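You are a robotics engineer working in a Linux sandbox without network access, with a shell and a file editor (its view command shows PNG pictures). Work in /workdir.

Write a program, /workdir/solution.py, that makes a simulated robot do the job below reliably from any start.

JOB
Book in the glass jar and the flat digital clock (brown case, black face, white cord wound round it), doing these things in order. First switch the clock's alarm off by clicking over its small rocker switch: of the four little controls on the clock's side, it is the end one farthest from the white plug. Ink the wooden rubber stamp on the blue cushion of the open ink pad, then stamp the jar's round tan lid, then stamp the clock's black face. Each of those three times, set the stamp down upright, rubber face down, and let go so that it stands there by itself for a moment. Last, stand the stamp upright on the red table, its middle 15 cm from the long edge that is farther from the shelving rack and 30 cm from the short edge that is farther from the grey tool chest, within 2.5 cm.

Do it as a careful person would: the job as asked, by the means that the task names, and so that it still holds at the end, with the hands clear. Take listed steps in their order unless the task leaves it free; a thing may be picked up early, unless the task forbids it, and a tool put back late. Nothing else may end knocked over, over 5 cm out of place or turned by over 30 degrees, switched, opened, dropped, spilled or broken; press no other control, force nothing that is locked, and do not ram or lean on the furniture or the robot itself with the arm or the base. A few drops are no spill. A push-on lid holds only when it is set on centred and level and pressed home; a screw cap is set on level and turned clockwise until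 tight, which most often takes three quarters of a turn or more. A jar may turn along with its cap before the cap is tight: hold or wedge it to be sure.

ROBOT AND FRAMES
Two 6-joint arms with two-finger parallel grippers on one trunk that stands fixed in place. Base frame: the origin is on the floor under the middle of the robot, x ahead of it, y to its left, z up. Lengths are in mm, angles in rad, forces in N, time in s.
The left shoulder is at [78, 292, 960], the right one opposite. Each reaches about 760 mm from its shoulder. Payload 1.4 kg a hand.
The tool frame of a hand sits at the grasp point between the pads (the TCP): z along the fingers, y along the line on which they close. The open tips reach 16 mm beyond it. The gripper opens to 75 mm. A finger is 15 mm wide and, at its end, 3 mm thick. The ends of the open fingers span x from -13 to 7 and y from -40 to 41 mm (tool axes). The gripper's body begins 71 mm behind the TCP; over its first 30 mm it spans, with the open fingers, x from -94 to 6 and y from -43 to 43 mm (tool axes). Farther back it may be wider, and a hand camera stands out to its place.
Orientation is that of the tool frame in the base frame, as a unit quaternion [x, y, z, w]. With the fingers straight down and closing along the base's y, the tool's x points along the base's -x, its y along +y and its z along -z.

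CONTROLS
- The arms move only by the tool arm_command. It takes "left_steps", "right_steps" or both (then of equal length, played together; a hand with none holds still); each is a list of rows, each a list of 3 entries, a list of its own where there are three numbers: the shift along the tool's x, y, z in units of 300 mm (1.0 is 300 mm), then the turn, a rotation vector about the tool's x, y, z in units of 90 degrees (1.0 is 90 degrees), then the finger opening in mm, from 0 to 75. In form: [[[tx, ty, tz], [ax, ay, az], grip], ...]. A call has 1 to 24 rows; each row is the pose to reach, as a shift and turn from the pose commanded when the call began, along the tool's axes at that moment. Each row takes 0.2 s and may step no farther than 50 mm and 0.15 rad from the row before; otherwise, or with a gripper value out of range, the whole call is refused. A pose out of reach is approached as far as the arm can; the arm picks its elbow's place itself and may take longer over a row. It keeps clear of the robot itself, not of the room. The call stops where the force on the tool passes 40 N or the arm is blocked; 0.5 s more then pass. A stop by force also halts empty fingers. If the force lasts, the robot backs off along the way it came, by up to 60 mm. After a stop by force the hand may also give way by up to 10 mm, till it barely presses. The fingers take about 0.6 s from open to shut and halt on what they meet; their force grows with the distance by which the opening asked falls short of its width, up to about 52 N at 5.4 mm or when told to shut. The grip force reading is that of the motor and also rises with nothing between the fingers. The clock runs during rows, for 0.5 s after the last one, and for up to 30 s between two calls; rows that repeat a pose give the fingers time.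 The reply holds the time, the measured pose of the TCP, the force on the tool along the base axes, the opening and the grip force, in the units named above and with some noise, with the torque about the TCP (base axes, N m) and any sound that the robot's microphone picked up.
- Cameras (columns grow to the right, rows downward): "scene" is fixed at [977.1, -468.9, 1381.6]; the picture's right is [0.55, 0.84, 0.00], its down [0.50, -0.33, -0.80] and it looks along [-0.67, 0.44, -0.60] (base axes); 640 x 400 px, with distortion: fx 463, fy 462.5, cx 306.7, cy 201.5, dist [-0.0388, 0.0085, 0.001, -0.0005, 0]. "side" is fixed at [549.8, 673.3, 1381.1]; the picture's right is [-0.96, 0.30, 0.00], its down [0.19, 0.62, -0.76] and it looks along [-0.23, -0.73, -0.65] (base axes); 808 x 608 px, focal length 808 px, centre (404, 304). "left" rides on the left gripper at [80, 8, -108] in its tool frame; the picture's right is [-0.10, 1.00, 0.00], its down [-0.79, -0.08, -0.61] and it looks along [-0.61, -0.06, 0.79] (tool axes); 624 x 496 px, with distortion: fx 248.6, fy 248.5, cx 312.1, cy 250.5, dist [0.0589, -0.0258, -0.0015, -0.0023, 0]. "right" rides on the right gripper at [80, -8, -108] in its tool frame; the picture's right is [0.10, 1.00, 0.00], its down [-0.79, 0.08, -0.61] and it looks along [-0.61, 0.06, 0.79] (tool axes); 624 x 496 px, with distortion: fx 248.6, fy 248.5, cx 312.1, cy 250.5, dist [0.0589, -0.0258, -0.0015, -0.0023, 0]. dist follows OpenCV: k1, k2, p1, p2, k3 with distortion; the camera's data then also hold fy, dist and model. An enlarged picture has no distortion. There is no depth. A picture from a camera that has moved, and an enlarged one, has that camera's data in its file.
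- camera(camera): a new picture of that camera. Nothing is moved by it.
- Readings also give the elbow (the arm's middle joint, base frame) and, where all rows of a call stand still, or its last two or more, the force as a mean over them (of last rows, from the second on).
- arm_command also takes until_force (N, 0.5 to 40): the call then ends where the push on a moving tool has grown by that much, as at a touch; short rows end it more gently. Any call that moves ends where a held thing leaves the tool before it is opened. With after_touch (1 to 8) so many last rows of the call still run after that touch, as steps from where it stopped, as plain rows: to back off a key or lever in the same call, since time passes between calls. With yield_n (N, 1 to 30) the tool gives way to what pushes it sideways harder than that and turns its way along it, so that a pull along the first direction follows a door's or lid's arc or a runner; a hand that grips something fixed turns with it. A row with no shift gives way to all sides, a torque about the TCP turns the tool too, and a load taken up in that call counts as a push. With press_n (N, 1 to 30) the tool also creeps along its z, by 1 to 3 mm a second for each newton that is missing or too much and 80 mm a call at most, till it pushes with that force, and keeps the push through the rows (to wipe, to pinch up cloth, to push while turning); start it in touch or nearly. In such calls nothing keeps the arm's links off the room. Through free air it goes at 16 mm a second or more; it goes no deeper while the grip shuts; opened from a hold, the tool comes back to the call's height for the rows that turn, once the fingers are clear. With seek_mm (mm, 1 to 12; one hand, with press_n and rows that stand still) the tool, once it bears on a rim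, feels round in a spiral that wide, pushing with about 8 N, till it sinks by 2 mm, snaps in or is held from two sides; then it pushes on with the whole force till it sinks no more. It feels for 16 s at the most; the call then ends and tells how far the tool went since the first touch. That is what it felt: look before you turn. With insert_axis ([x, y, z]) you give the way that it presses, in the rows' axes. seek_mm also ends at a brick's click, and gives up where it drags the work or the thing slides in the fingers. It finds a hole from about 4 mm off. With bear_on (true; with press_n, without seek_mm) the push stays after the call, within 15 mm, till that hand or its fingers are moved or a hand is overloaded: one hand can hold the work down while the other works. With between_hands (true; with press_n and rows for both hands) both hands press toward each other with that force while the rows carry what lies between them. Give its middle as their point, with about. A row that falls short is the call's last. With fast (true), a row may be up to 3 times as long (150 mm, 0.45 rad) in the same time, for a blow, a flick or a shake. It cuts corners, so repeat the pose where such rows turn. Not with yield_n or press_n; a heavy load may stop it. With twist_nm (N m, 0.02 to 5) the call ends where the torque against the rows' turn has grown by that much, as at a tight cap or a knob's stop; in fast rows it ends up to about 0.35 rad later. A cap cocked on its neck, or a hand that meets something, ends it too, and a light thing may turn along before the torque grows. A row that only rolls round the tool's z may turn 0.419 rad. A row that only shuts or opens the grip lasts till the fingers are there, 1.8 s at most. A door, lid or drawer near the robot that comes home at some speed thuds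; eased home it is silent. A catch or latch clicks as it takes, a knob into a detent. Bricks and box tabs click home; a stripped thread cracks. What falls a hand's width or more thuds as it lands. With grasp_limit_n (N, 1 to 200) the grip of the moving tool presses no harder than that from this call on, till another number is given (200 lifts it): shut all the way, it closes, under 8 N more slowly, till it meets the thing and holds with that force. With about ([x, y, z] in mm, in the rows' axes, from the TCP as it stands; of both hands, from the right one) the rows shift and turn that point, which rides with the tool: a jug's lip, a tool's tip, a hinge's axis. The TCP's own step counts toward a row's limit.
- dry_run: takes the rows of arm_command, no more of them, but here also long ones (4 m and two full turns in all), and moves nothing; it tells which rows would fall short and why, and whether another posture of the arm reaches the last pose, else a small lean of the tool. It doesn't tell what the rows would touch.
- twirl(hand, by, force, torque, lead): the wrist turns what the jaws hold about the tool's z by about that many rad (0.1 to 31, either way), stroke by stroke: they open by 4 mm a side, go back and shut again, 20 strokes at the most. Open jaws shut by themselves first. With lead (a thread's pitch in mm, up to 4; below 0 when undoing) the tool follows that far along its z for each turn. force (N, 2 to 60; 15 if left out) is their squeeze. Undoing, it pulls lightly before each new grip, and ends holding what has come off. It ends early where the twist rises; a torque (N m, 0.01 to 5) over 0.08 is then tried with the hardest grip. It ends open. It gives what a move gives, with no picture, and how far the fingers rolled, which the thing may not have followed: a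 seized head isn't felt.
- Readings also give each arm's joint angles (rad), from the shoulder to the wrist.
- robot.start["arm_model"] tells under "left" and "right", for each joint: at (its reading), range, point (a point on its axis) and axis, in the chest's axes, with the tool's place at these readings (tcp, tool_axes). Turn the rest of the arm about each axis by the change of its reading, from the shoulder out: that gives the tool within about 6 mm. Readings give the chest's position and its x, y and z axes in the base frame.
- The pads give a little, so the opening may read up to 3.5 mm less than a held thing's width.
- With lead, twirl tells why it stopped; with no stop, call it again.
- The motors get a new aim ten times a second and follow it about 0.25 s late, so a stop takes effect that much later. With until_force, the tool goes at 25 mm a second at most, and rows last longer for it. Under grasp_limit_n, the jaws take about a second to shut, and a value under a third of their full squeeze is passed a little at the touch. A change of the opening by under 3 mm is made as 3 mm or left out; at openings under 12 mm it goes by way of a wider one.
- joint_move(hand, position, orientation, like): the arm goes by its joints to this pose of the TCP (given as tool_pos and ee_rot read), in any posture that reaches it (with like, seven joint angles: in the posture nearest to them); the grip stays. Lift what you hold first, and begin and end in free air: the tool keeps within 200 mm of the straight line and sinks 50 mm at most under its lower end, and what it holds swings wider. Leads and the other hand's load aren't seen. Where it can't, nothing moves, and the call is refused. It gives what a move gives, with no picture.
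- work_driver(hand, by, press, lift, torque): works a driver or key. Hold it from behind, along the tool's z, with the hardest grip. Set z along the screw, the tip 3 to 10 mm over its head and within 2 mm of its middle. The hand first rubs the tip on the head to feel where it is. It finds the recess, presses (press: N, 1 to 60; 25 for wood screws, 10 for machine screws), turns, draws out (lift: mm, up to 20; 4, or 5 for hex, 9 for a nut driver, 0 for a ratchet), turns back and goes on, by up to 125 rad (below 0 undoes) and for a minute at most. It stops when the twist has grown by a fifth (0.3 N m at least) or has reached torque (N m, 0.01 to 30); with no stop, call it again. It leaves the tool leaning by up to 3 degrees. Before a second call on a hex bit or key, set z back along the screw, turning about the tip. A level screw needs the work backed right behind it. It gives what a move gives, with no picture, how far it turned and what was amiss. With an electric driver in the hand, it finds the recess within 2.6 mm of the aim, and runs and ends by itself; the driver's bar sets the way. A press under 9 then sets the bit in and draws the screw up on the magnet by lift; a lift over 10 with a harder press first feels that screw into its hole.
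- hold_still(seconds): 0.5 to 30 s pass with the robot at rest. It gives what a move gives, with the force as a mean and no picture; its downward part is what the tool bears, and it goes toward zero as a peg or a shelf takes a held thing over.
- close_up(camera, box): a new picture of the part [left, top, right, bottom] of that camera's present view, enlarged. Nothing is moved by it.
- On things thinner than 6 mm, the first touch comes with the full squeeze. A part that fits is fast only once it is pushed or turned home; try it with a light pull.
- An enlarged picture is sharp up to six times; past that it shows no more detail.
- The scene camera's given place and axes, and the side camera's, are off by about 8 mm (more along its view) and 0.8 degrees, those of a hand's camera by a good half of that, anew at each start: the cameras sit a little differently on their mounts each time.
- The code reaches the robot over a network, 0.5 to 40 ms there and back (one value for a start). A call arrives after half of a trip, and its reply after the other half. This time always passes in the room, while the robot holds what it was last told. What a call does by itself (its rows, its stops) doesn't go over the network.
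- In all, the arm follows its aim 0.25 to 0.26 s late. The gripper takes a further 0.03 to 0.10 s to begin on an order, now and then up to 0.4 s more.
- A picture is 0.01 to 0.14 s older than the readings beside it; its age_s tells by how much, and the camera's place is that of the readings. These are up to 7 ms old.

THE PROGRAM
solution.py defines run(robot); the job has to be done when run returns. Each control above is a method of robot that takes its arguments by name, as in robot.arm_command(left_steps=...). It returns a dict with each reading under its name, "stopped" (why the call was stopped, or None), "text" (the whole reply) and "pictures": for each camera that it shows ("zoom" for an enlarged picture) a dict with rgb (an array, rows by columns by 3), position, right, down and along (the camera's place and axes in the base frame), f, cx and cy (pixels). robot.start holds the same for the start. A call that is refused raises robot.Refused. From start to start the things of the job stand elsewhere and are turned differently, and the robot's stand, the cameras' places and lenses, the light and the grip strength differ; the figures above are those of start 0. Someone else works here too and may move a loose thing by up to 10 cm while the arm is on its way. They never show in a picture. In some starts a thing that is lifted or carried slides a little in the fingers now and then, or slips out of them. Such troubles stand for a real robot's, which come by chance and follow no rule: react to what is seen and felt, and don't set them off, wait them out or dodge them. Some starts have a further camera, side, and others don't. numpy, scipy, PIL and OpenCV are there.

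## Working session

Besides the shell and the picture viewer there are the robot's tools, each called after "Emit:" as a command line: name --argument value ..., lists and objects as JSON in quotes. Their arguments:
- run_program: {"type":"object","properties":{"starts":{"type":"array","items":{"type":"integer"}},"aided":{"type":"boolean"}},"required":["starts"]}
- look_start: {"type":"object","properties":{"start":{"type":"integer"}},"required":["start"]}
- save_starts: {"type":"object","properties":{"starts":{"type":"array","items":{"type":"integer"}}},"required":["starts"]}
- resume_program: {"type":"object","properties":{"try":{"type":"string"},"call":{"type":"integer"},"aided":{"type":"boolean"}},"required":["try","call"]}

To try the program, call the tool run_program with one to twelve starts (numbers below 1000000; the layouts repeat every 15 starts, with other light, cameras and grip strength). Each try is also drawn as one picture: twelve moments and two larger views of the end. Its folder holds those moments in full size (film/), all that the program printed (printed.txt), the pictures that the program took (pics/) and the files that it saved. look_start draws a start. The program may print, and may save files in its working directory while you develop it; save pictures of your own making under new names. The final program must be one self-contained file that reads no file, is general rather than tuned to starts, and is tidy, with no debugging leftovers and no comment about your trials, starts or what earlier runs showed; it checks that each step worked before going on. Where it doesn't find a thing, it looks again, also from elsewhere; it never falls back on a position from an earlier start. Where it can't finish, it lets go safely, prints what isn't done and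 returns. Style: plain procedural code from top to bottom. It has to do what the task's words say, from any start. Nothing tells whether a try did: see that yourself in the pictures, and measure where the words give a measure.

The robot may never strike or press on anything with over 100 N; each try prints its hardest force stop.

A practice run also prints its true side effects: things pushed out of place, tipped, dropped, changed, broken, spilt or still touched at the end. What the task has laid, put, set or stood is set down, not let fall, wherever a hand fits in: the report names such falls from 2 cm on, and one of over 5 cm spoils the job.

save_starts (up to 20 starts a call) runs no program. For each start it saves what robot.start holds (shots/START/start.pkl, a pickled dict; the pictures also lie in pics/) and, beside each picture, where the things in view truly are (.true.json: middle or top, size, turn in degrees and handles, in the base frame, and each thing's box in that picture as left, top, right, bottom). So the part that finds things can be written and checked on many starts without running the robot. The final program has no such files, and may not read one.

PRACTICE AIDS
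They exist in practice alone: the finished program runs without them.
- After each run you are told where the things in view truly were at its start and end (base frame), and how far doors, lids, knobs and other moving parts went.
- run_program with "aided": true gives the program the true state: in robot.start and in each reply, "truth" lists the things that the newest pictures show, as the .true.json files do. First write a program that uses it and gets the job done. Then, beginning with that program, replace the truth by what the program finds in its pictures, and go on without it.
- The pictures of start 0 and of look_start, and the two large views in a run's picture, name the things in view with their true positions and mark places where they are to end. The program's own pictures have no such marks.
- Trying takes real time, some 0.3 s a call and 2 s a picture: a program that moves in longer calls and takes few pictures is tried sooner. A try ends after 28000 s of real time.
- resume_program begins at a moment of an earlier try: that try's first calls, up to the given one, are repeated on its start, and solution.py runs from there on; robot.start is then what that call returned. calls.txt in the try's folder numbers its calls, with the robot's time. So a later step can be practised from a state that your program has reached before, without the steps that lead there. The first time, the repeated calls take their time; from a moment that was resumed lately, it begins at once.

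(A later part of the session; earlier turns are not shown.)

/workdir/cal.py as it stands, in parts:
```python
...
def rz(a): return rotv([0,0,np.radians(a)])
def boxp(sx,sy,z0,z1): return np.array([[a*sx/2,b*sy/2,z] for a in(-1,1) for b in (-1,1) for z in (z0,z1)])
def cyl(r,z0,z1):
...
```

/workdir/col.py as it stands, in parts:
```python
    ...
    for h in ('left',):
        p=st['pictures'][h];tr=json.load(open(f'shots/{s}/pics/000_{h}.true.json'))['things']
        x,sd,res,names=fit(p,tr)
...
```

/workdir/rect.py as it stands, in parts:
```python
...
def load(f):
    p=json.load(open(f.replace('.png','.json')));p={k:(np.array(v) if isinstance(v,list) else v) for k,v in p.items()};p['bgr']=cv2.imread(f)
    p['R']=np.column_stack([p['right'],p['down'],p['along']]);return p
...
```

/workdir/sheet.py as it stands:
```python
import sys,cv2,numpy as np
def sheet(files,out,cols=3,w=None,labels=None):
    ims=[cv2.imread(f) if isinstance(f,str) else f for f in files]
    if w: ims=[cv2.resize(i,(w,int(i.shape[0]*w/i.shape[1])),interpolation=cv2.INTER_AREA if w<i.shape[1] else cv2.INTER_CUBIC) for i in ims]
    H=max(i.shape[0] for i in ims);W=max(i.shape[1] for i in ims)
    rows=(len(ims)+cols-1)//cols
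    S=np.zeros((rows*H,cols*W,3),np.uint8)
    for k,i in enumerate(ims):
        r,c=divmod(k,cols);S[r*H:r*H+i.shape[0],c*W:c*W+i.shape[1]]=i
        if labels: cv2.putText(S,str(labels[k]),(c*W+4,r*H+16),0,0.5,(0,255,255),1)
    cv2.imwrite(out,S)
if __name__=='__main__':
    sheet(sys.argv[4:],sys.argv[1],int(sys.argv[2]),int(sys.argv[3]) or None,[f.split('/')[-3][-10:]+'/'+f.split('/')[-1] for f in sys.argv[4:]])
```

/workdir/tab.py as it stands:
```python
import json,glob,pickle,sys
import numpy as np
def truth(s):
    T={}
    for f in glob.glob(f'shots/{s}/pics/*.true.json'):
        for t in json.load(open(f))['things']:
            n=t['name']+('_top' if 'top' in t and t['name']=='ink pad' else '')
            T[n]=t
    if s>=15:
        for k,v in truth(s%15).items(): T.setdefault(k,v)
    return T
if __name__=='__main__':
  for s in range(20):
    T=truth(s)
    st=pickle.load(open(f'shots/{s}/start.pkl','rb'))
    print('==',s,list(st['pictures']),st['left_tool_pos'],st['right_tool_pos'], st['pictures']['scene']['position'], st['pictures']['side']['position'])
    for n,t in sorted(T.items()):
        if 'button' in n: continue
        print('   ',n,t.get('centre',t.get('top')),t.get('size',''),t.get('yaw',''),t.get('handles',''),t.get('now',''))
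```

View /workdir/v/a.png

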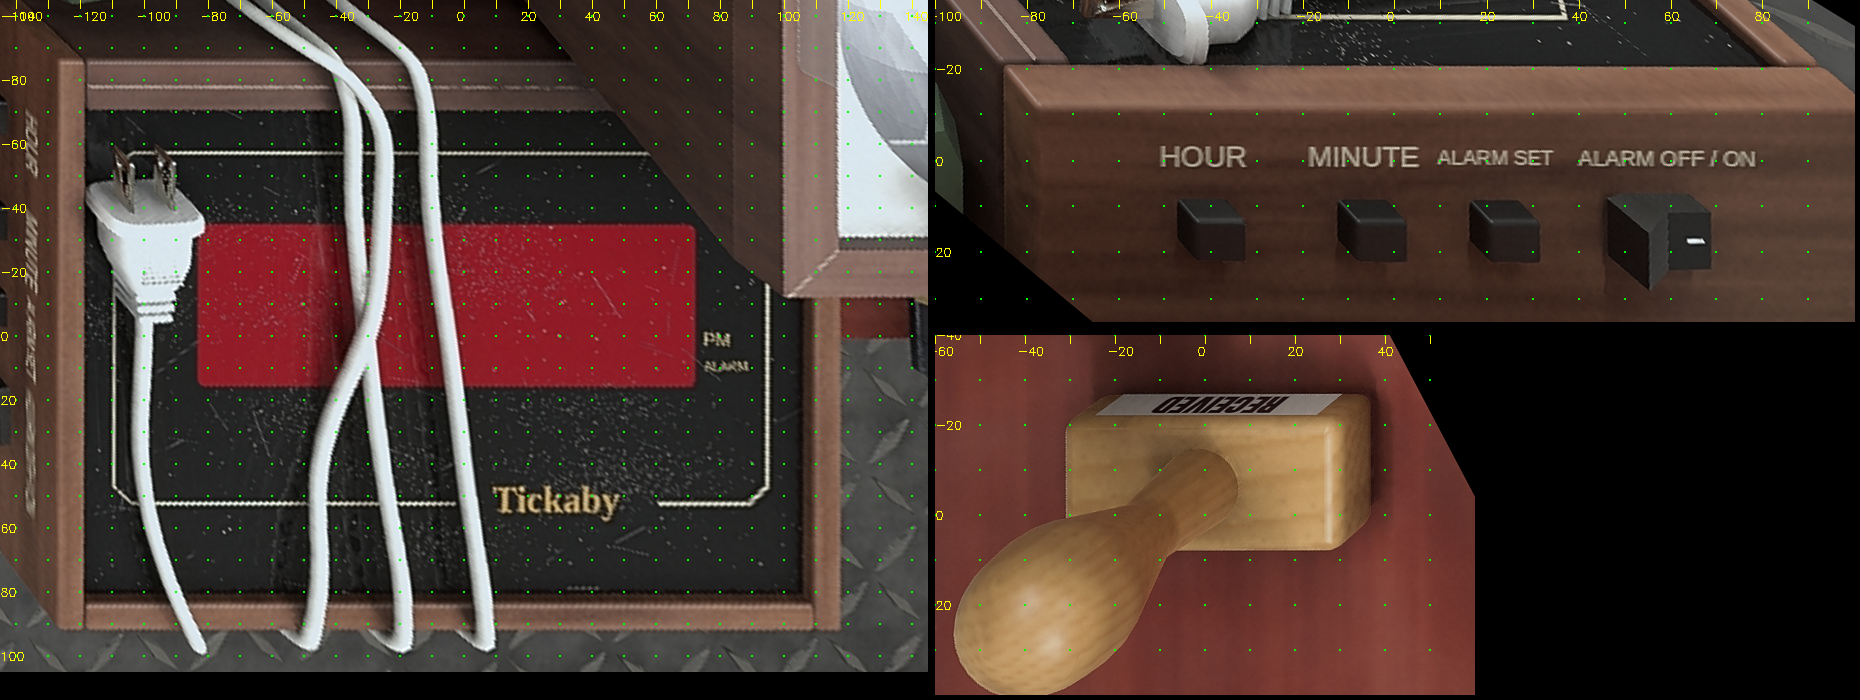

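```bash
cd /workdir
cat > vis.py <<'E'
import numpy as np, cv2
from scipy.spatial.transform import Rotation as Rot
UP=np.array([0,0,1.])
def rot(v): return cv2.Rodrigues(np.asarray(v,float))[0]
def yawed(a): return rot([0,0,a])
def ramp(x,a,b): return np.clip((x-a)/(b-a),0,1)
def grey_gains(rgb):
    px=cv2.blur(rgb,(5,5))[::4,::4].reshape(-1,3).astype(float)
    px=px[(px.max(1)<245)&(px.max(1)>60)];g=np.ones(3)
    for lim in (0.35,0.2,0.12):
        q=px*g;grey=px[np.ptp(q,axis=1)<lim*q.max(1)]
        if len(grey)>50: g=1/np.median(grey/grey.mean(1,keepdims=True),0)
    return g
def make_view(pic,gains=None):
    if gains is None: gains=grey_gains(pic['rgb'])
    img=cv2.GaussianBlur(pic['rgb'].astype(np.float32),(0,0),0.8)*np.float32(gains/255)
    h,s,v=cv2.split(cv2.cvtColor(img,cv2.COLOR_RGB2HSV));h=(h+60)%360-60
    def band(a,b,c,d,s0,s1): return ramp(h,a,b)*ramp(h,d,c)*ramp(s,s0,s1)*ramp(v,.04,.08)
    return dict(img=img,R=np.column_stack([pic['right'],pic['down'],pic['along']]),C=np.array(pic['position'],float),
        f=np.array([pic['f'],pic.get('fy',pic['f'])]),c=np.array([pic['cx'],pic['cy']]),dist=np.array(pic.get('dist',np.zeros(5)),float),
        h=h,s=s,v=v,
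        table=band(-35,-25,11,15,.08,.2),wood=band(19,24,52,60,.15,.3),blue=band(195,205,238,248,.2,.4),
        display=band(-25,-18,-2,4,.5,.65),case=band(8,12,25,30,.2,.33))
def project(v,X,R=None,C=None):
    d=(np.atleast_2d(X)-(v['C'] if C is None else C))@(v['R'] if R is None else R)
    xy=d[:,:2]/np.maximum(d[:,2:],1)
    x,y=xy.T;k1,k2,p1,p2,_=v['dist'];r2=np.minimum(x*x+y*y,3)
    s=1+k1*r2+k2*r2*r2
    return np.c_[x*s+2*p1*x*y+p2*(r2+2*x*x),y*s+p1*(r2+2*y*y)+2*p2*x*y]*v['f']+v['c']
def rays(v,uv):
    K=np.array([[v['f'][0],0,v['c'][0]],[0,v['f'][1],v['c'][1]],[0,0,1]])
    xy=cv2.undistortPoints(np.asarray(uv,float).reshape(-1,1,2),K,v['dist']).reshape(-1,2)
    d=np.c_[xy,np.ones(len(xy))]@v['R'].T
    return d/np.linalg.norm(d,axis=1,keepdims=True)
def on_plane(v,uv,z):
    d=rays(v,uv);return v['C']+d*((z-v['C'][2])/np.minimum(d[:,2:],-1e-3))
def ring(r,z,n=40):
    a=np.arange(n)*2*np.pi/n;return np.c_[r*np.cos(a),r*np.sin(a),np.full(n,z)]
def lathe(profile): return np.vstack([ring(r,z) for r,z in profile])
def slab(x,y,z0,z1,r=0.,mid=(0,0)):
    q=ring(r,0,12) if r else np.zeros((1,3))
    return np.vstack([q+[mid[0]+a*(x/2-r),mid[1]+b*(y/2-r),z] for a in(-1,1) for b in(-1,1) for z in {z0,z1}])
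def outline(v,parts,p,R,step=3.):
    """samples of the silhouette of convex parts: local points and picture normals"""
    hulls=[];out=[];nrm=[]
    for P in parts:
        d=(P@R.T+p-v['C'])@v['R'];d=d[:,:2]/np.maximum(d[:,2:],1)
        k=cv2.convexHull(d.astype(np.float32),clockwise=False,returnPoints=False).ravel()
        hulls.append((P[k],d[k]))
    for i,(P,d) in enumerate(hulls):
        P=np.r_[P,P[:1]];L=np.r_[0,np.cumsum(np.linalg.norm(np.diff(np.r_[d,d[:1]],axis=0),axis=1))]*v['f'][0]
        s=np.linspace(0,L[-1],int(np.clip(L[-1]/step,12,150)),endpoint=False)
        X,Y=[np.column_stack([np.interp(s+e,L,P[:,k]) for k in range(3)]) for e in (0,0.3)]
        t=project(v,Y@R.T+p)-project(v,X@R.T+p);t/=np.linalg.norm(t,axis=1,keepdims=True)+1e-9
        q=(X@R.T+p-v['C'])@v['R'];keep=q[:,2]>20;q=q[:,:2]/np.maximum(q[:,2:],1)
        for j,(_,e) in enumerate(hulls):
            if j!=i:
                t2=np.roll(e,-1,0)-e;n2=np.c_[t2[:,1],-t2[:,0]];n2/=np.linalg.norm(n2,axis=1,keepdims=True)+1e-12
                keep&=(q@n2.T-(e*n2).sum(1)).max(1)*v['f'][0]>-0.3
        out.append(X[keep]);nrm.append(np.c_[t[:,1],-t[:,0]][keep])
    return np.vstack(out),np.vstack(nrm)
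def sample(im,uv): return cv2.remap(im,uv[...,0].astype(np.float32),uv[...,1].astype(np.float32),cv2.INTER_LINEAR,borderMode=cv2.BORDER_REPLICATE)
def find_edges(v,inside,uv,n,reach):
    k=np.arange(-reach-3,reach+4.)
    pts=uv[:,None]+k[None,:,None]*n[:,None]
    m=sample(inside,pts);c=sample(v['img'],pts)
    g=np.linalg.norm(c[:,2:]-c[:,:-2],axis=2)
    drop=np.minimum(m[:,:-6]+m[:,1:-5],2)/2-(m[:,5:-1]+m[:,6:])/2
    e=np.clip(drop,0,1)*np.sqrt(g[:,2:-2])*(1-0.4*(k[3:-3]/reach)**2)
    j=e.argmax(1);i=np.arange(len(uv))
    w=g[i[:,None],j[:,None]+np.arange(5)];w=(w-w.min(1,keepdims=True))**2+1e-12
    off=k[j+3]+(w*np.arange(-2,3)).sum(1)/w.sum(1)
    hit=uv+off[:,None]*n;H,W=inside.shape
    seen=(uv[:,0]>2)&(uv[:,0]<W-3)&(uv[:,1]>2)&(uv[:,1]<H-3)
    return hit,seen&(drop[i,j]>0.4)&(hit[:,0]>1)&(hit[:,0]<W-2)&(hit[:,1]>1)&(hit[:,1]<H-2),seen
def solve(f,x,prior,scale,rounds=4):
    for _ in range(rounds):
        r=f(x);J=np.column_stack([(f(x+d)-r)/d.sum() for d in np.diag(prior*1e-4)])
        w=1/(1+(r/scale)**2)**2/4
        A=J.T@(J*w[:,None])+np.diag(prior**-2.)
        x=x-np.linalg.solve(A,J.T@(w*r)+x/prior**2)
    return x,np.linalg.inv(A)
def ball(r,z): return lathe([(r*np.sin(a),z+r*np.cos(a)) for a in np.linspace(0,np.pi,17)])
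SHAPES=dict(
 stamp=('wood',[slab(61,31,4,20,3),lathe([(9,20),(8.5,36)]),np.vstack([ball(16.5,61.5),ring(8.5,38)])]),
 lid=('wood',[lathe([(35,66),(35,88),(33,90)])]),
 pad=('blue',[slab(96,58,14,14)]),
 display=('display',[slab(50.5,154,47,47,0,(11.7,0))]),
)
def table_outline(v,p,R):
    s=np.arange(10,900,6.);s=s[:150]
    X=np.r_[np.c_[s,0*s,0*s],np.c_[0*s,-s,0*s]];N=np.r_[np.tile([0,1,0],(len(s),1)),np.tile([-1,0,0],(len(s),1))]
    T=np.cross(N,UP);W=X@R.T+p
    keep=((W-v['C'])@v['R'][:,2]>30)&(((v['C']-W)*(N@R.T)).sum(1)<0)
    t=project(v,W+T@R.T)-project(v,W);n=np.c_[t[:,1],-t[:,0]];n/=np.linalg.norm(n,axis=1,keepdims=True)+1e-9
    n*=np.sign(((project(v,W+N@R.T)-project(v,W))*n).sum(1))[:,None]
    return X[keep],n[keep]
E
cat > cal2.py <<'E'
import pickle,sys
from vis import *
from tab import truth
def world(s):
    T=truth(s);g=lambda n,k='centre':np.r_[T[n][k][:2],760.]
    Rr=lambda d:yawed(np.radians(d))
    return dict(stamp=(g('rubber stamp'),Rr(-135)),lid=(g('lid'),np.eye(3)),pad=(g('ink pad_top','top'),Rr(T['ink pad_top']['yaw'])),display=(g('digital clock'),Rr(45)),table=(g('rubber stamp')+[-290,8,0],Rr(45)))
def fitcam(v,W,x0=None,dbg=None):
    R0,C0=v['R'].copy(),v['C'].copy();x=np.zeros(6) if x0 is None else x0.copy()
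    for reach in (30,20,12,6,4,3):
        v['R'],v['C']=rot(x[:3])@R0,C0+x[3:]
        Xs=[];Ns=[];Hs=[];names=[]
        for n,(p,R) in W.items():
            if n=='table': X,N=table_outline(v,p,R);cl='table'
            else:
                if (p-v['C'])@v['R'][:,2]<50: continue
                cl,parts=SHAPES[n];X,N=outline(v,parts,p,R)
            if len(X)==0: continue
            X=X@R.T+p;hit,ok,seen=find_edges(v,v[cl],project(v,X),N,reach)
            Xs.append(X[ok]);Ns.append(N[ok]);Hs.append(hit[ok]);names+=[n]*ok.sum()
        X,N,Hh=map(np.vstack,(Xs,Ns,Hs))
        f=lambda x:((project(v,X,rot(x[:3])@R0,C0+x[3:])-Hh)*N).sum(1)
        x,cov=solve(f,x,np.array([.07]*3+[12]*3),max(1.2,reach/2))
    v['R'],v['C']=rot(x[:3])@R0,C0+x[3:]
    r=f(x);names=np.array(names)
    if dbg is not None:
        im=cv2.resize(np.clip(v['img'][...,::-1]*255,0,255).astype(np.uint8),None,fx=2,fy=2,interpolation=cv2.INTER_CUBIC)
        for a,b in zip(project(v,X),Hh):
            im[int(b[1]*2+1),int(b[0]*2+1)]=(255,255,255)
            cv2.circle(im,(int(a[0]*2+1),int(a[1]*2+1)),1,(0,255,0),-1)
        dbg.append(im)
    return x,np.sqrt(np.diag(cov)),{n:(int((abs(r[names==n])<1.5).sum()),int((names==n).sum()),round(float(np.median(r[names==n])),1)) for n in set(names)}
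if __name__=='__main__':
  from sheet import sheet
  d=sys.argv[1];s=int(d.split('start')[1]);st,log=pickle.load(open(d+'/log.pkl','rb'));W=world(s);dbg=[];last={}
  for h,r,z in log:
    p=z['pictures'][h];v=make_view(p)
    Rt=Rot.from_quat(r[h+'_ee_rot']).as_matrix();P=np.array(r[h+'_tool_pos'])
    x,sd,q=fitcam(v,W,last.get(h),dbg)
    if sd[:3].max()<0.01: last[h]=x
    dT=p['position']+x[3:]+rot(x[:3])@(P-p['position'])-P
    print(h[0],P.round(),'rot',np.degrees(Rt.T@x[:3]).round(1),'dC',x[3:].round(0),'dTCP',dT.round(0),'sd',np.degrees(sd[:3]).max().round(1),grey_gains(p['rgb']).round(2),' '.join('%s:%d/%d %.1f'%(k[:3],*q[k]) for k in sorted(q)))
  sheet([dbg[i][:600] for i in (2,6,9,19)],'v/a.png',2,1000)
E
python3 cal2.py runs/004_start4
```

```text
l [ 301.  171. 1028.] rot [ 4.4 -0.3  1.7] dC [ 13.  44. -10.] dTCP [ 8. 35. -9.] sd 1.0 [1.   1.   1.01] dis:0/5 5.6 lid:0/14 3.6 pad:45/74 -1.0 sta:24/47 0.8 tab:42/97 0.8
l [ 399.  121. 1002.] rot [ 0.8 -2.7  0.7] dC [-15.  25. -14.] dTCP [-12.  21.  -9.] sd 0.4 [0.99 1.   1.01] dis:5/13 2.3 lid:41/59 0.7 pad:71/71 -0.1 sta:16/63 3.0 tab:32/76 0.5
l [ 430.   82. 1003.] rot [-0.6 -1.5  1.5] dC [-16.  20.  -9.] dTCP [-15.  18.  -6.] sd 0.6 [0.99 1.   1.01] dis:8/13 -1.2 lid:46/72 0.4 sta:32/56 0.4 tab:31/63 -0.0
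l [350. 148. 948.] rot [ 0.9 -0.8 -0.7] dC [  2.  13. -13.] dTCP [  3.  12. -11.] sd 0.4 [0.99 1.   1.01] dis:3/7 -0.3 lid:20/39 1.3 pad:91/91 -0.4 sta:30/53 1.3 tab:27/50 1.2
l [350. 149. 950.] rot [ 0.8 -0.2 -0.5] dC [  0.  14. -14.] dTCP [  0.  13. -14.] sd 0.3 [0.99 0.99 1.02] dis:0/1 -4.7 lid:30/40 0.2 pad:45/46 -0.0 sta:30/79 2.3 tab:34/77 0.0
l [397. 169. 900.] rot [-0.8  3.   0.1] dC [ 1.  3. -3.] dTCP [  0.   5. -10.] sd 0.2 [0.99 0.99 1.02] dis:1/3 3.0 lid:28/30 -0.1 pad:42/43 -0.0 sta:51/79 0.8 tab:56/66 0.0
l [436. 159. 880.] rot [-0.6  2.6  1.9] dC [-4.  8. -3.] dTCP [-6.  7. -9.] sd 0.3 [0.99 0.99 1.02] dis:0/1 -4.0 lid:25/33 -0.1 sta:49/100 0.2 tab:23/36 0.1
l [378. 199. 895.] rot [ 0.2 -1.4 -0.5] dC [-10.  10.  -9.] dTCP [-9. 10. -6.] sd 0.3 [0.99 0.99 1.02] dis:1/3 3.2 lid:3/8 -1.8 pad:52/61 0.1 sta:46/69 0.6 tab:129/151 0.1
l [380. 199. 901.] rot [ 0.4 -1.2 -1.7] dC [ -1.   2. -16.] dTCP [  1.   3. -14.] sd 0.3 [0.99 1.   1.01] lid:9/21 -0.2 pad:88/106 -0.3 sta:40/73 0.7 tab:21/65 0.5
l [498. 181. 950.] rot [-1.2  2.7 -0.4] dC [ 5.  1. -4.] dTCP [  5.   4. -10.] sd 0.3 [0.99 0.99 1.02] dis:33/36 -0.1 lid:50/55 0.0 sta:28/28 -0.0 tab:11/46 -2.0
l [557. 168. 930.] rot [-3.9 -3.   0.5] dC [-15.  -6. -20.] dTCP [-12.   0. -13.] sd 0.6 [0.99 0.99 1.02] dis:9/17 -0.2 lid:91/126 -0.1 tab:7/14 0.5
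l [479.  50. 941.] rot [-3.3 -3.3  0.7] dC [-19.  -3. -24.] dTCP [-16.   1. -17.] sd 0.3 [0.99 0.99 1.02] dis:12/17 -0.1 lid:62/79 0.2 tab:33/53 0.4
l [400. -19. 898.] rot [ 0.9 -1.5  7.7] dC [11. 11. -4.] dTCP [ 2.  3. -2.] sd 2.6 [0.99 0.99 1.01] dis:4/4 0.1 tab:21/50 0.1
l [401. -31. 856.] rot [ 2.8  2.6 -0.7] dC [-5. -3. -3.] dTCP [-9. -5. -8.] sd 2.4 [0.99 0.99 1.01] dis:6/6 -0.4 tab:18/32 0.4
l [402. 198. 921.] rot [-0.8  3.1  0.4] dC [ 4.  3. -0.] dTCP [ 3.  4. -8.] sd 0.3 [0.99 0.99 1.02] dis:3/9 -1.3 lid:32/33 -0.2 pad:14/19 -0.0 sta:59/78 0.4 tab:47/56 -0.0
l [323. 219. 901.] rot [ 1.   3.5 -1. ] dC [16.  5. -8.] dTCP [ 15.   5. -16.] sd 0.4 [0.99 0.99 1.02] lid:15/28 0.0 pad:103/141 -0.7 sta:17/58 2.5 tab:38/71 1.1
l [350. 150. 949.] rot [ 0.6  0.1 -0.8] dC [  2.  14. -13.] dTCP [  2.  14. -13.] sd 0.4 [0.99 0.99 1.02] lid:32/43 0.4 pad:40/40 -0.0 sta:29/82 2.3 tab:35/71 0.0
l [ 299.  298. 1000.] rot [ 0.6  3.8 -0.5] dC [13.  7. -4.] dTCP [  7.   6. -10.] sd 0.3 [1.   1.   1.01] dis:29/35 -0.3 lid:22/40 0.8 pad:59/83 -0.8 sta:9/31 2.3 tab:55/56 0.1
r [ 376. -152. 1000.] rot [ 4.5 -2.8  0.6] dC [ 1. 11. -3.] dTCP [9. 5. 2.] sd 0.4 [0.97 1.   1.03] dis:62/66 -0.1 lid:1/1 1.0 pad:54/77 -0.5 sta:27/48 1.2 tab:100/104 0.0
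r [ 446. -102. 1001.] rot [ 4.3 -2.8  0.9] dC [-1. 13. -2.] dTCP [6. 6. 3.] sd 0.3 [0.97 1.   1.04] dis:94/94 -0.1 lid:24/43 1.1 pad:54/75 -0.8 sta:34/60 1.3 tab:95/98 -0.0
r [400. -49. 947.] rot [ 4.3 -3.2  1. ] dC [-2. 13. -3.] dTCP [6. 7. 4.] sd 0.2 [0.97 1.   1.04] dis:105/109 -0.0 lid:13/25 0.8 pad:69/113 -1.1 sta:26/57 2.0 tab:99/110 0.1
r [401.   0. 905.] rot [ 4.5 -3.2  1.2] dC [-6. 16.  1.] dTCP [2. 9. 8.] sd 0.2 [0.96 0.99 1.04] dis:70/76 -0.2 lid:21/22 -0.6 pad:51/128 -2.2 sta:27/65 2.1 tab:117/121 0.1
r [437.  47. 880.] rot [ 4.5 -2.9  0.8] dC [-9. 14.  2.] dTCP [-2.  8.  8.] sd 0.2 [0.96 0.99 1.05] dis:25/30 0.1 lid:20/26 -0.3 pad:28/54 -1.2 sta:31/69 0.8 tab:112/115 0.0
r [ 478. -119.  944.] rot [ 3.8 -3.2  1.1] dC [-2. 15. -0.] dTCP [2. 7. 7.] sd 0.2 [0.97 1.   1.04] dis:128/129 -0.0 lid:21/29 0.2 sta:28/53 1.4 tab:54/54 -0.1
r [ 546. -199.  950.] rot [ 1.4 -3.   1. ] dC [ 4.  7. -2.] dTCP [6. 3. 5.] sd 1.2 [0.97 0.99 1.04] dis:93/94 -0.0
r [ 594. -198.  900.] rot [ 1.6 -2.7  0.8] dC [ 2. 11.  0.] dTCP [4. 7. 6.] sd 1.6 [0.97 1.   1.04] dis:72/72 0.0
r [ 519. -218.  972.] rot [ 0.3 -0.7 -1.1] dC [ 1. 10.  2.] dTCP [ 1. 11.  3.] sd 1.4 [0.97 1.   1.04] dis:81/82 -0.0 lid:1/2 -1.2
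r [400.   0. 949.] rot [ 3.8 -2.8  0.6] dC [-4. 13.  0.] dTCP [2. 8. 7.] sd 0.2 [0.96 1.   1.04] dis:53/55 0.1 lid:20/40 1.4 pad:68/89 -0.5 sta:30/69 1.8 tab:121/123 -0.0
```

View /workdir/v/a.png

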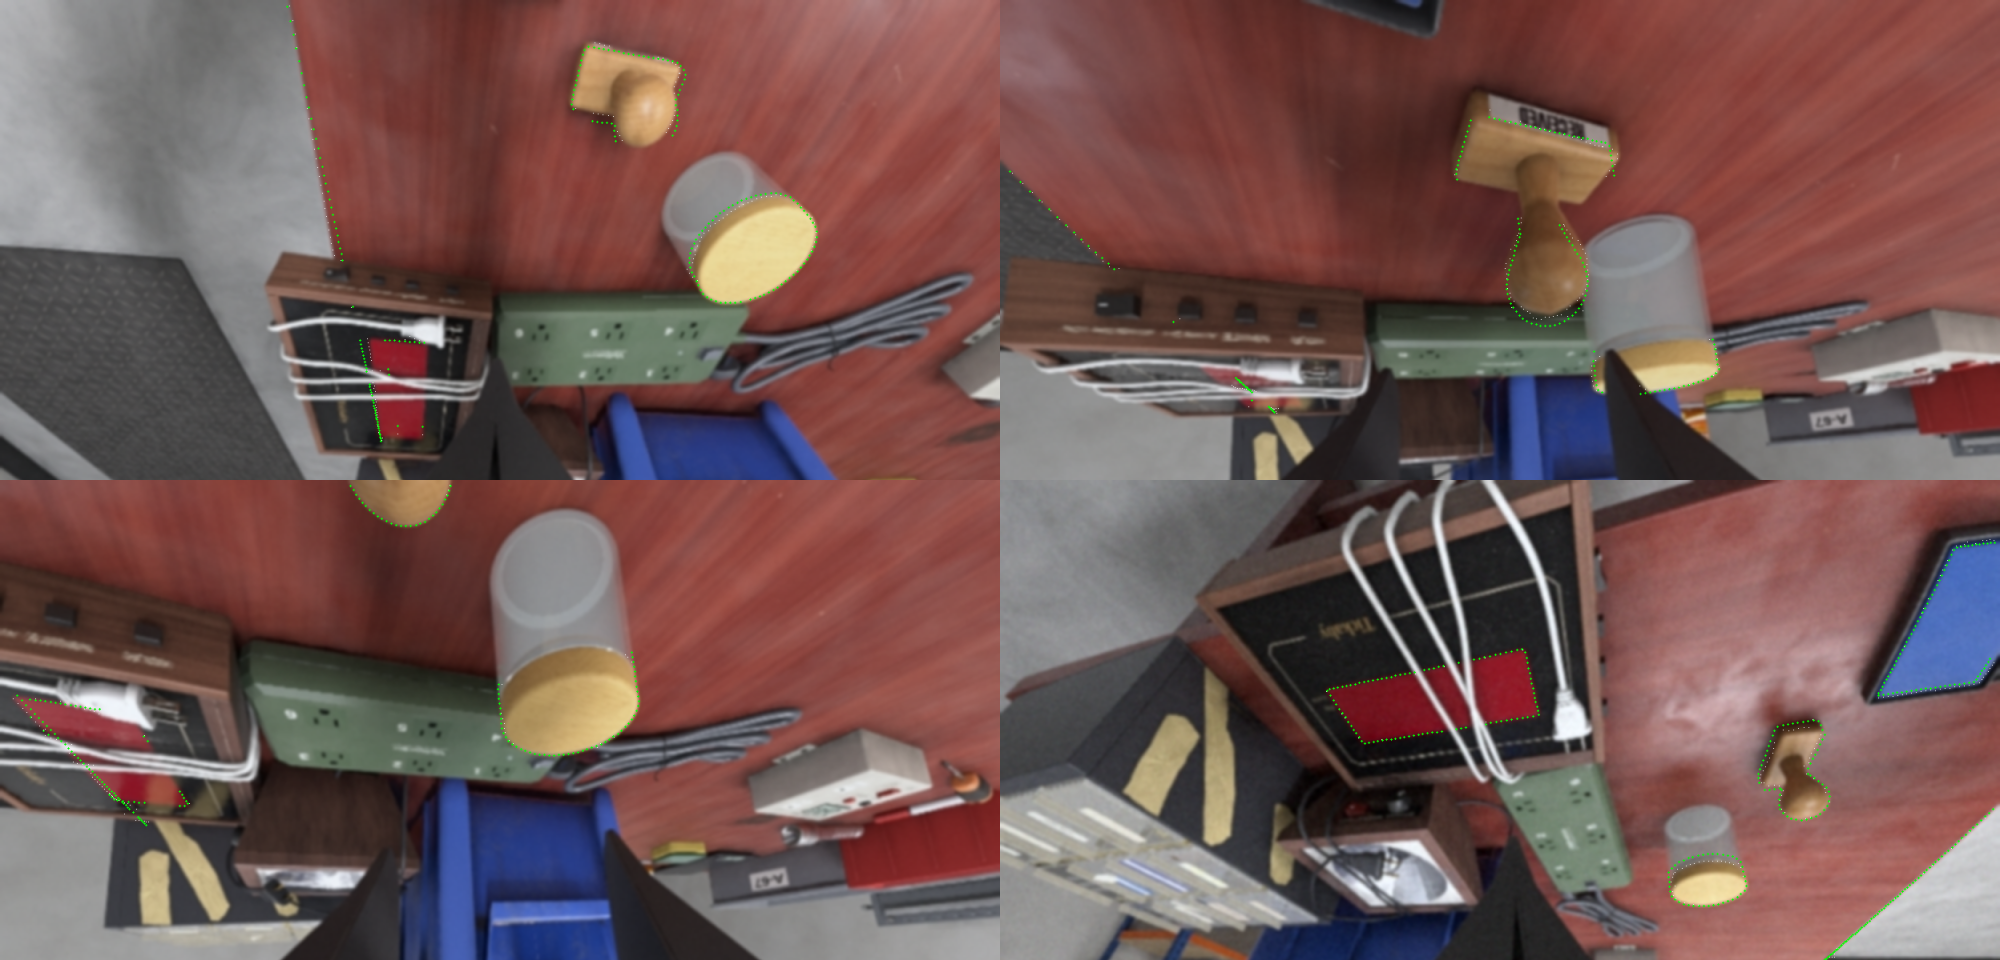

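```bash
cd /workdir; cat > shape.py <<'E'
import pickle,sys,json
from vis import *
import vis
from cal2 import world
from scipy.optimize import least_squares
P0=dict(bx=59,by=27,bz0=5,bz1=21,nr0=8.5,nr1=7.5,nz=35,kr=15.5,kz=61.5,lr=35,lz0=74,lz1=90,px=99,py=61,dx=50.5,dy=154,dm=11.7,dz=47,dv=0,tu=0,tv=0,su=0,sv=0,lu=0,lv=0)
import os
if os.path.exists('shape.json'): P0.update(json.load(open('shape.json')))
def shapes(q):
    return dict(stamp=('wood',[X+[q['su'],q['sv'],0] for X in [slab(q['bx'],q['by'],q['bz0'],q['bz1'],3),lathe([(q['nr0'],q['bz1']),(q['nr1'],q['nz'])]),np.vstack([ball(q['kr'],q['kz']),ring(q['nr1'],q['nz'])])]]),
     lid=('wood',[lathe([(q['lr'],q['lz0']),(q['lr'],q['lz1']-1.5),(q['lr']-1.5,q['lz1'])])+[q['lu'],q['lv'],0]]),pad=('blue',[slab(q['px'],q['py'],14,14)]),
     display=('display',[slab(q['dx'],q['dy'],q['dz'],q['dz'],0,(q['dm'],q['dv']))]))
def match(v,W,q,reach):
    S=shapes(q);keys=list(q);out=[]
    dS=[shapes({**q,k:q[k]+1}) for k in keys]
    for n,(p,R) in W.items():
        if n=='table':
            p=p+R@[q['tu'],q['tv'],0]
            X,N=table_outline(v,p,R);cl='table';D=np.zeros((len(X),3,len(keys)));D[:,0,keys.index('tu')]=1;D[:,1,keys.index('tv')]=1
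        else:
            if (p-v['C'])@v['R'][:,2]<50: continue
            cl,parts=S[n]
            ext=[np.c_[P,np.concatenate([d[n][1][i]-P for d in dS],1)] for i,P in enumerate(parts)]
            X,N=outline(v,ext,p,R);D=X[:,3:].reshape(len(X),len(keys),3).transpose(0,2,1);X=X[:,:3]
            if n=='stamp':
                k=~((X[:,2]<q['bz0']+1)&(abs(X[:,0])<q['bx']/2-3));X,N,D=X[k],N[k],D[k]
        if len(X)==0: continue
        X=X@R.T+p;D=np.einsum('ij,njk->nik',R,D);hit,ok,seen=find_edges(v,v[cl],project(v,X),N,reach)
        out.append((X[ok],N[ok],hit[ok],D[ok],np.array([n]*ok.sum(),dtype='U10')))
    return [np.concatenate(a) for a in zip(*out)]
def fitcam(v,W,q,x,reaches,prior):
    R0,C0=v['R0'],v['C0']
    for reach in reaches:
        v['R'],v['C']=rot(x[:3])@R0,C0+x[3:]
        X,N,H,D,names=match(v,W,q,reach)
        f=lambda x:((project(v,X,rot(x[:3])@R0,C0+x[3:])-H)*N).sum(1)
        x,cov=solve(f,x,prior,max(1.2,reach/2))
    v['R'],v['C']=rot(x[:3])@R0,C0+x[3:]
    r=f(x);J=np.column_stack([(f(x+d)-r)/d.sum() for d in np.diag(prior*1e-4)])
    G=np.column_stack([((project(v,X+1e-3*D[:,:,k])-H)*N).sum(1)-r for k in range(D.shape[2])])*1e3
    return x,cov,r,J,G,names
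if __name__=='__main__':
    import cal
    items=[]
    for s in range(0,30):
        st=pickle.load(open(f'shots/{s}/start.pkl','rb'))
        for h in ('left','side'):
            p=st['pictures'][h];tr=json.load(open(f'shots/{s}/pics/000_{h}.true.json'))['things']
            x=cal.fit(p,tr)[0] if h=='left' else np.zeros(6)
            v=make_view(p);v={k:a for k,a in v.items() if k not in('h','s','v','case')};v['R0'],v['C0']=v['R'],v['C']
            items.append([v,world(s),x,np.array([.07]*3+[12]*3) if h=='left' else np.array([.015]*3+[10]*3),s,h])
    q=dict(P0)
    for it in range(5):
        A=np.eye(len(q))/9;b=np.zeros(len(q));st={}
        for I in items:
            v,W,x,prior=I[:4]
            x,cov,r,J,G,names=fitcam(v,W,q,x,(16,10,6,4) if it<2 else (4,3),prior);I[2]=x
            w=1/(1+(r/1.5)**2)**2/4
            if (abs(r)<1.5).mean()<0.6: print('bad',I[4:]);continue
            Hc=np.linalg.inv(J.T@(J*w[:,None])+np.diag(prior**-2.));B=G.T@(J*w[:,None])
            A+=G.T@(G*w[:,None])-B@Hc@B.T;b+=G.T@(w*r)
            for n in set(names): st.setdefault(n,[]).append(r[names==n])
        d=-np.linalg.solve(A,b)
        for k,e in zip(q,d): q[k]=round(q[k]+e,2)
        print(it,{str(n):round(float(np.median(abs(np.concatenate(a)))),2) for n,a in st.items()})
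    print({k:float(a) for k,a in q.items()});json.dump(q,open('shape.json','w'))
    print([ (I[4],np.degrees(I[2][:3]).round(1).tolist(),I[2][3:].round().tolist()) for I in items if I[5]=='left' and I[4]%15<3])
E
python3 - <<'E'
s=open('/workdir/vis.py').read()
s=s.replace("d=(P@R.T+p-v['C'])@v['R'];d=","d=(P[:,:3]@R.T+p-v['C'])@v['R'];d=")
s=s.replace("for k in range(3)]) for e in (0,0.3)]","for k in range(P.shape[1])]) for e in (0,0.3)]")
s=s.replace("t=project(v,Y@R.T+p)-project(v,X@R.T+p);t/=","t=project(v,Y[:,:3]@R.T+p)-project(v,X[:,:3]@R.T+p);t/=")
s=s.replace("q=(X@R.T+p-v['C'])@v['R'];keep","q=(X[:,:3]@R.T+p-v['C'])@v['R'];keep")
s=s.replace("for z in {z0,z1}","for z in (z0,z1)")
open('/workdir/vis.py','w').write(s)
E
time python3 shape.py
```

```text
0 {'lid': 0.6, 'stamp': 0.7, 'display': 0.32, 'pad': 0.65, 'table': 0.14}
1 {'lid': 0.23, 'stamp': 0.37, 'display': 0.19, 'pad': 0.38, 'table': 0.11}
2 {'lid': 0.19, 'stamp': 0.32, 'display': 0.16, 'pad': 0.33, 'table': 0.09}
3 {'lid': 0.18, 'stamp': 0.3, 'display': 0.16, 'pad': 0.32, 'table': 0.09}
4 {'lid': 0.18, 'stamp': 0.29, 'display': 0.16, 'pad': 0.32, 'table': 0.09}
{'bx': 60.66, 'by': 29.19, 'bz0': 6.95, 'bz1': 15.87, 'nr0': 6.96, 'nr1': 7.59, 'nz': 35.55, 'kr': 15.88, 'kz': 61.54, 'lr': 34.55, 'lz0': 75.13, 'lz1': 90.31, 'px': 99.82, 'py': 62.22, 'dx': 51.12, 'dy': 157.52, 'dm': 9.68, 'dz': 46.83, 'dv': -1.94, 'tu': 1.66, 'tv': -0.93, 'su': 0.4, 'sv': -0.38, 'lu': -0.17, 'lv': 0.24}
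[(0, [3.2, 0.2, 0.7], [-0.0, 2.0, -0.0]), (1, [0.1, -2.4, -1.7], [1.0, -0.0, -5.0]), (2, [2.7, -0.5, -4.5], [5.0, 11.0, -3.0]), (15, [2.5, 1.3, 0.4], [-5.0, -0.0, 5.0]), (16, [0.2, -2.2, -1.7], [-1.0, 3.0, -2.0]), (17, [3.0, 1.2, -4.5], [3.0, 13.0, -1.0])]
real	0m21.310s
user	0m20.755s
sys	0m0.687s
```

```bash
cd /workdir; cat > cal3.py <<'E'
from shape import *
from sheet import sheet
def run(d,verbose=True):
    s=int(d.split('start')[1]);st,log=pickle.load(open(d+'/log.pkl','rb'));W=world(s);q=P0;out=[]
    last={}
    for h,r,z in log:
        p=z['pictures'][h];v=make_view(p);v['R0'],v['C0']=v['R'],v['C']
        Rt=Rot.from_quat(r[h+'_ee_rot']).as_matrix();P=np.array(r[h+'_tool_pos'])
        best=None
        inits=[(np.zeros(3),np.zeros(3))]+[(np.array(a)*.05,np.zeros(3)) for a in ([0,1,0],[0,-1,0],[1,0,0],[-1,0,0])] if h not in last else [last[h],(last[h][0]+[0,.03,0],last[h][1]),(last[h][0]-[0,.03,0],last[h][1])]
        for e,t in inits:
            x0=np.r_[Rt@e,t]
            try: x,cov,res,J,G,names=fitcam(v,W,q,x0,(20,12,8,5,3,3),np.array([.07]*3+[12]*3))
            except Exception as ex: continue
            sc=(abs(res)<1).sum()
            if best is None or sc>best[0]: best=(sc,x,cov,res,names)
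        if best is None: continue
        sc,x,cov,res,names=best;sd=np.sqrt(np.diag(cov))
        if sd[:3].max()<0.01: last[h]=(Rt.T@x[:3],x[3:])
        dT=p['position']+x[3:]+rot(x[:3])@(P-p['position'])-P
        out.append((h,r,p,x,cov,sc/len(res)))
        if verbose and sd[:3].max()<0.012: print(h[0],P.round(),'rot',np.degrees(Rt.T@x[:3]).round(1),'dC',x[3:].round(0),'dTCP',dT.round(0),'sd',np.degrees(sd[:3]).max().round(1),'%d/%d'%(sc,len(res)))
    pickle.dump((st['arm_model'],[(h,r,{k:a for k,a in p.items() if k!='rgb'},x,cov,fr) for h,r,p,x,cov,fr in out]),open(d+'/cams.pkl','wb'))
for d in sys.argv[1:]: print(d);run(d)
E
time python3 cal3.py runs/004_start0 runs/004_start4 runs/004_start12
```

```text
runs/004_start0
l [ 298.  172. 1030.] rot [-3.   0.9 -0.7] dC [-4.  4.  0.] dTCP [-2. 11. -1.] sd 0.5 181/227
l [ 397.  121. 1002.] rot [-2.8  2.  -0.3] dC [1. 1. 4.] dTCP [1. 7. 0.] sd 0.3 216/240
l [ 430.   82. 1000.] rot [-2.9  1.9 -0.6] dC [1. 2. 3.] dTCP [ 2.  9. -1.] sd 0.3 154/191
l [350. 146. 948.] rot [-2.6  2.1 -0.3] dC [2. 2. 3.] dTCP [ 2.  8. -1.] sd 0.4 202/235
l [350. 149. 950.] rot [-0.5  0.8 -0.1] dC [ 3. 13. -6.] dTCP [ 3. 14. -8.] sd 0.4 113/215
l [397. 168. 903.] rot [-2.2  2.1 -0.2] dC [0. 2. 1.] dTCP [ 1.  6. -4.] sd 0.2 156/203
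l [435. 159. 881.] rot [-2.1  1.4 -0.3] dC [-1.  2. -3.] dTCP [ 0.  6. -6.] sd 0.3 135/189
l [378. 201. 896.] rot [-0.5  1.9 -0.2] dC [ 3. 10.  3.] dTCP [ 2. 12. -1.] sd 0.3 149/238
l [379. 201. 899.] rot [-1.7  3.  -0.7] dC [2. 1. 3.] dTCP [ 2.  6. -3.] sd 0.2 212/255
l [499. 185. 948.] rot [-2.6  2.1 -0.6] dC [-1.  1.  0.] dTCP [-0.  6. -5.] sd 0.3 167/222
l [560. 172. 931.] rot [-3.3  1.6 -0.6] dC [-3. -5. -2.] dTCP [-1.  2. -6.] sd 0.3 112/134
l [481.  51. 941.] rot [-2.5  2.2 -0.3] dC [ 0.  3. -0.] dTCP [ 2.  8. -6.] sd 0.2 166/218
l [402. 198. 921.] rot [-2.2  2.  -0.3] dC [ 0.  1. -0.] dTCP [ 1.  6. -5.] sd 0.2 172/214
l [324. 219. 902.] rot [-2.2  2.  -1.2] dC [ 4.  1. -1.] dTCP [ 5.  7. -6.] sd 0.2 223/304
l [352. 149. 949.] rot [-0.8  0.9 -0.3] dC [ 3. 13. -5.] dTCP [ 4. 15. -7.] sd 0.4 114/209
l [ 298.  300. 1000.] rot [-2.3  1.6 -0.5] dC [-1.  1.  2.] dTCP [-4.  6. -1.] sd 0.3 172/213
r [ 378. -153. 1001.] rot [-0.9  0.1 -1.5] dC [ 3.  0. -7.] dTCP [ 1.  4. -7.] sd 0.3 227/259
r [ 449. -101. 1000.] rot [-0.8  0.3 -1.6] dC [ 5.  0. -6.] dTCP [ 3.  3. -7.] sd 0.2 298/338
r [402. -50. 944.] rot [-0.7  0.4 -1.8] dC [ 6.  1. -6.] dTCP [ 3.  4. -7.] sd 0.2 321/356
r [401.   0. 902.] rot [-0.6  0.5 -2. ] dC [ 7.  1. -4.] dTCP [ 4.  4. -5.] sd 0.2 289/322
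r [440.  47. 883.] rot [-0.5  0.4 -2. ] dC [10.  5. -6.] dTCP [ 7.  7. -7.] sd 0.3 283/327
r [ 482. -120.  943.] rot [-1.   0.3 -2.1] dC [ 7.  0. -4.] dTCP [ 4.  5. -5.] sd 0.2 286/317
r [ 549. -199.  951.] rot [-1.1 -0.1 -1.9] dC [ 6. -1. -5.] dTCP [ 5.  4. -5.] sd 0.4 184/188
r [ 594. -198.  901.] rot [-1.   0.1 -2. ] dC [ 7. -1. -4.] dTCP [ 6.  4. -4.] sd 0.4 127/128
r [ 521. -218.  972.] rot [-1.1  0.  -1.8] dC [ 5. -1. -7.] dTCP [ 4.  4. -7.] sd 0.5 177/179
r [399.   2. 946.] rot [-0.6  0.5 -2. ] dC [ 6.  2. -4.] dTCP [ 3.  5. -6.] sd 0.2 272/332
runs/004_start4
l [ 301.  171. 1028.] rot [-1.7  2.1 -0.3] dC [ 3.  3. -0.] dTCP [ 1.  8. -4.] sd 0.4 260/274
l [ 399.  121. 1002.] rot [-1.4  2.3 -0. ] dC [4. 2. 0.] dTCP [ 2.  6. -4.] sd 0.3 234/258
l [ 430.   82. 1003.] rot [-1.7  2.4 -0.4] dC [ 3.  2. -1.] dTCP [ 2.  7. -5.] sd 0.3 179/204
l [350. 148. 948.] rot [-0.8  2.4 -0.2] dC [ 7.  3. -1.] dTCP [ 5.  6. -6.] sd 0.4 192/276
l [350. 149. 950.] rot [-0.7  2.2 -0. ] dC [ 5.  4. -5.] dTCP [  5.   6. -10.] sd 0.3 193/248
l [397. 169. 900.] rot [-0.7  3.   0. ] dC [ 4.  3. -3.] dTCP [  3.   4. -10.] sd 0.2 210/246
l [436. 159. 880.] rot [-0.9  2.4  0. ] dC [ 4.  3. -3.] dTCP [ 4.  4. -8.] sd 0.2 164/203
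l [378. 199. 895.] rot [-1.8  1.8  0.5] dC [ 4.  3. -2.] dTCP [ 2.  5. -6.] sd 0.1 283/327
l [380. 199. 901.] rot [-0.1  3.2 -0.7] dC [ 6. -1. -0.] dTCP [ 4.  1. -7.] sd 0.3 233/314
l [498. 181. 950.] rot [-1.2  2.2 -0.2] dC [ 3.  1. -5.] dTCP [  3.   4. -10.] sd 0.3 135/164
l [557. 168. 930.] rot [-2.   1.8 -0.6] dC [ 3. -3. -8.] dTCP [  4.   1. -12.] sd 0.5 137/158
l [479.  50. 941.] rot [-0.2  1.5  0.4] dC [ 3.  9. -8.] dTCP [  3.   9. -11.] sd 0.3 109/172
l [402. 198. 921.] rot [-0.9  2.5 -0.2] dC [ 5.  1. -4.] dTCP [  4.   3. -10.] sd 0.2 193/221
l [323. 219. 901.] rot [-1.1  2.8 -0.1] dC [ 6.  3. -2.] dTCP [ 6.  5. -9.] sd 0.3 272/305
l [350. 150. 949.] rot [ 0.5  0.6 -0.5] dC [  5.  13. -11.] dTCP [  5.  12. -12.] sd 0.3 145/240
l [ 299.  298. 1000.] rot [-0.9  2.2 -0.2] dC [3. 1. 1.] dTCP [-0.  3. -3.] sd 0.3 218/234
r [ 376. -152. 1000.] rot [ 4.7 -3.1  0.9] dC [-3.  9. -3.] dTCP [5. 2. 3.] sd 0.3 268/291
r [ 446. -102. 1001.] rot [ 4.7 -3.4  1.2] dC [-7. 12. -3.] dTCP [2. 4. 4.] sd 0.2 319/359
r [400. -49. 947.] rot [ 4.7 -3.2  1.1] dC [-6. 13. -1.] dTCP [2. 6. 5.] sd 0.2 357/409
r [401.   0. 905.] rot [ 4.5 -3.2  1.1] dC [-7. 14.  1.] dTCP [1. 7. 8.] sd 0.1 336/421
r [437.  47. 880.] rot [ 4.8 -3.1  1.1] dC [-9. 14.  1.] dTCP [-1.  7.  8.] sd 0.2 268/326
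r [ 478. -119.  944.] rot [ 4.1 -3.4  1. ] dC [-6. 13.  1.] dTCP [-2.  5.  9.] sd 0.2 251/268
r [400.   0. 949.] rot [ 4.4 -3.1  0.9] dC [-8. 14.  1.] dTCP [-1.  8.  8.] sd 0.2 336/376
runs/004_start12
l [ 300.  172. 1030.] rot [-1.5 -2.  -0.2] dC [-5.  5.  1.] dTCP [-0.  6.  4.] sd 0.5 167/199
l [ 396.  121. 1001.] rot [-0.9 -1.6  0.1] dC [-2.  5.  2.] dTCP [1. 6. 5.] sd 0.3 239/272
l [ 430.   83. 1002.] rot [-1.1 -1.6 -0.3] dC [-1.  6.  2.] dTCP [2. 7. 5.] sd 0.3 206/234
l [350. 149. 948.] rot [-1.1 -1.6 -0. ] dC [-2.  4.  3.] dTCP [1. 5. 6.] sd 0.3 216/243
l [350. 150. 950.] rot [ 1.3 -2.5 -0.2] dC [-1. 18. -0.] dTCP [-2. 16.  6.] sd 0.4 171/274
l [400. 168. 902.] rot [-0.4 -1.9 -0.1] dC [-3.  8.  2.] dTCP [-2.  8.  6.] sd 0.3 181/255
l [435. 161. 880.] rot [-0.9 -1.3  0.1] dC [-3.  6.  5.] dTCP [-2.  7.  8.] sd 0.3 177/246
l [379. 200. 896.] rot [-0.3 -1.7 -0.1] dC [-5.  4.  3.] dTCP [-4.  5.  7.] sd 0.2 189/265
l [378. 199. 899.] rot [-1.3 -1.2  0.4] dC [-0.  7.  4.] dTCP [2. 8. 6.] sd 0.3 239/279
l [496. 183. 948.] rot [-1.6 -2.  -0.1] dC [-6.  5.  1.] dTCP [-4.  8.  5.] sd 0.3 143/203
l [555. 171. 929.] rot [-3.  -3.2 -0.3] dC [-8. -2. -4.] dTCP [-6.  3.  3.] sd 0.4 109/139
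l [480.  51. 945.] rot [ 0.2 -2.2  0.8] dC [-2. 14. -0.] dTCP [-2. 13.  5.] sd 0.3 135/187
l [404. 198. 922.] rot [-0.5 -1.5 -0. ] dC [-3.  7.  3.] dTCP [-2.  8.  7.] sd 0.2 188/248
l [324. 218. 904.] rot [-0.8  0.1  1.2] dC [ 4.  8. 14.] dTCP [ 4.  8. 13.] sd 0.5 178/245
l [349. 151. 949.] rot [-1.  -1.4 -0.1] dC [-2.  7.  4.] dTCP [-0.  8.  7.] sd 0.3 194/239
l [299. 298. 998.] rot [-0.5 -1.9  0. ] dC [-5.  8.  1.] dTCP [-2.  9.  4.] sd 0.3 197/219
r [ 377. -150. 1001.] rot [ 3.5  2.3 -3.6] dC [ 0. -2.  1.] dTCP [-3. -6. -3.] sd 0.3 247/267
r [ 450. -101. 1001.] rot [ 3.4  2.4 -3.5] dC [ 0. -2. -1.] dTCP [-2. -5. -6.] sd 0.2 334/356
r [401. -51. 946.] rot [ 3.3  2.5 -3.4] dC [ 2. -3. -3.] dTCP [ 0. -6. -9.] sd 0.2 308/362
r [404.   0. 905.] rot [ 3.1  2.2 -3.1] dC [ 4.  1. -9.] dTCP [  5.  -0. -15.] sd 0.2 295/357
r [442.  47. 884.] rot [ 3.5  2.3 -3.3] dC [ 1.  0. -7.] dTCP [  2.  -2. -13.] sd 0.2 281/325
r [ 480. -119.  945.] rot [ 2.9  2.4 -3.5] dC [-2.  1. -5.] dTCP [ -2.  -0. -11.] sd 0.2 272/317
r [ 548. -199.  951.] rot [ 2.8  2.1 -3.5] dC [-3.  3. -5.] dTCP [ -4.   3. -11.] sd 0.4 174/177
r [ 596. -199.  899.] rot [ 3.   2.2 -3.6] dC [-3.  5. -5.] dTCP [ -4.   4. -10.] sd 0.3 139/144
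r [ 520. -216.  974.] rot [ 3.3  2.2 -3.6] dC [-4.  3. -3.] dTCP [-7.  2. -8.] sd 0.6 153/155
r [400.   0. 946.] rot [ 2.8  2.6 -3.2] dC [ 5. -3. -6.] dTCP [  5.  -4. -13.] sd 0.2 278/384
real	0m34.642s
user	0m34.696s
sys	0m0.135s
```

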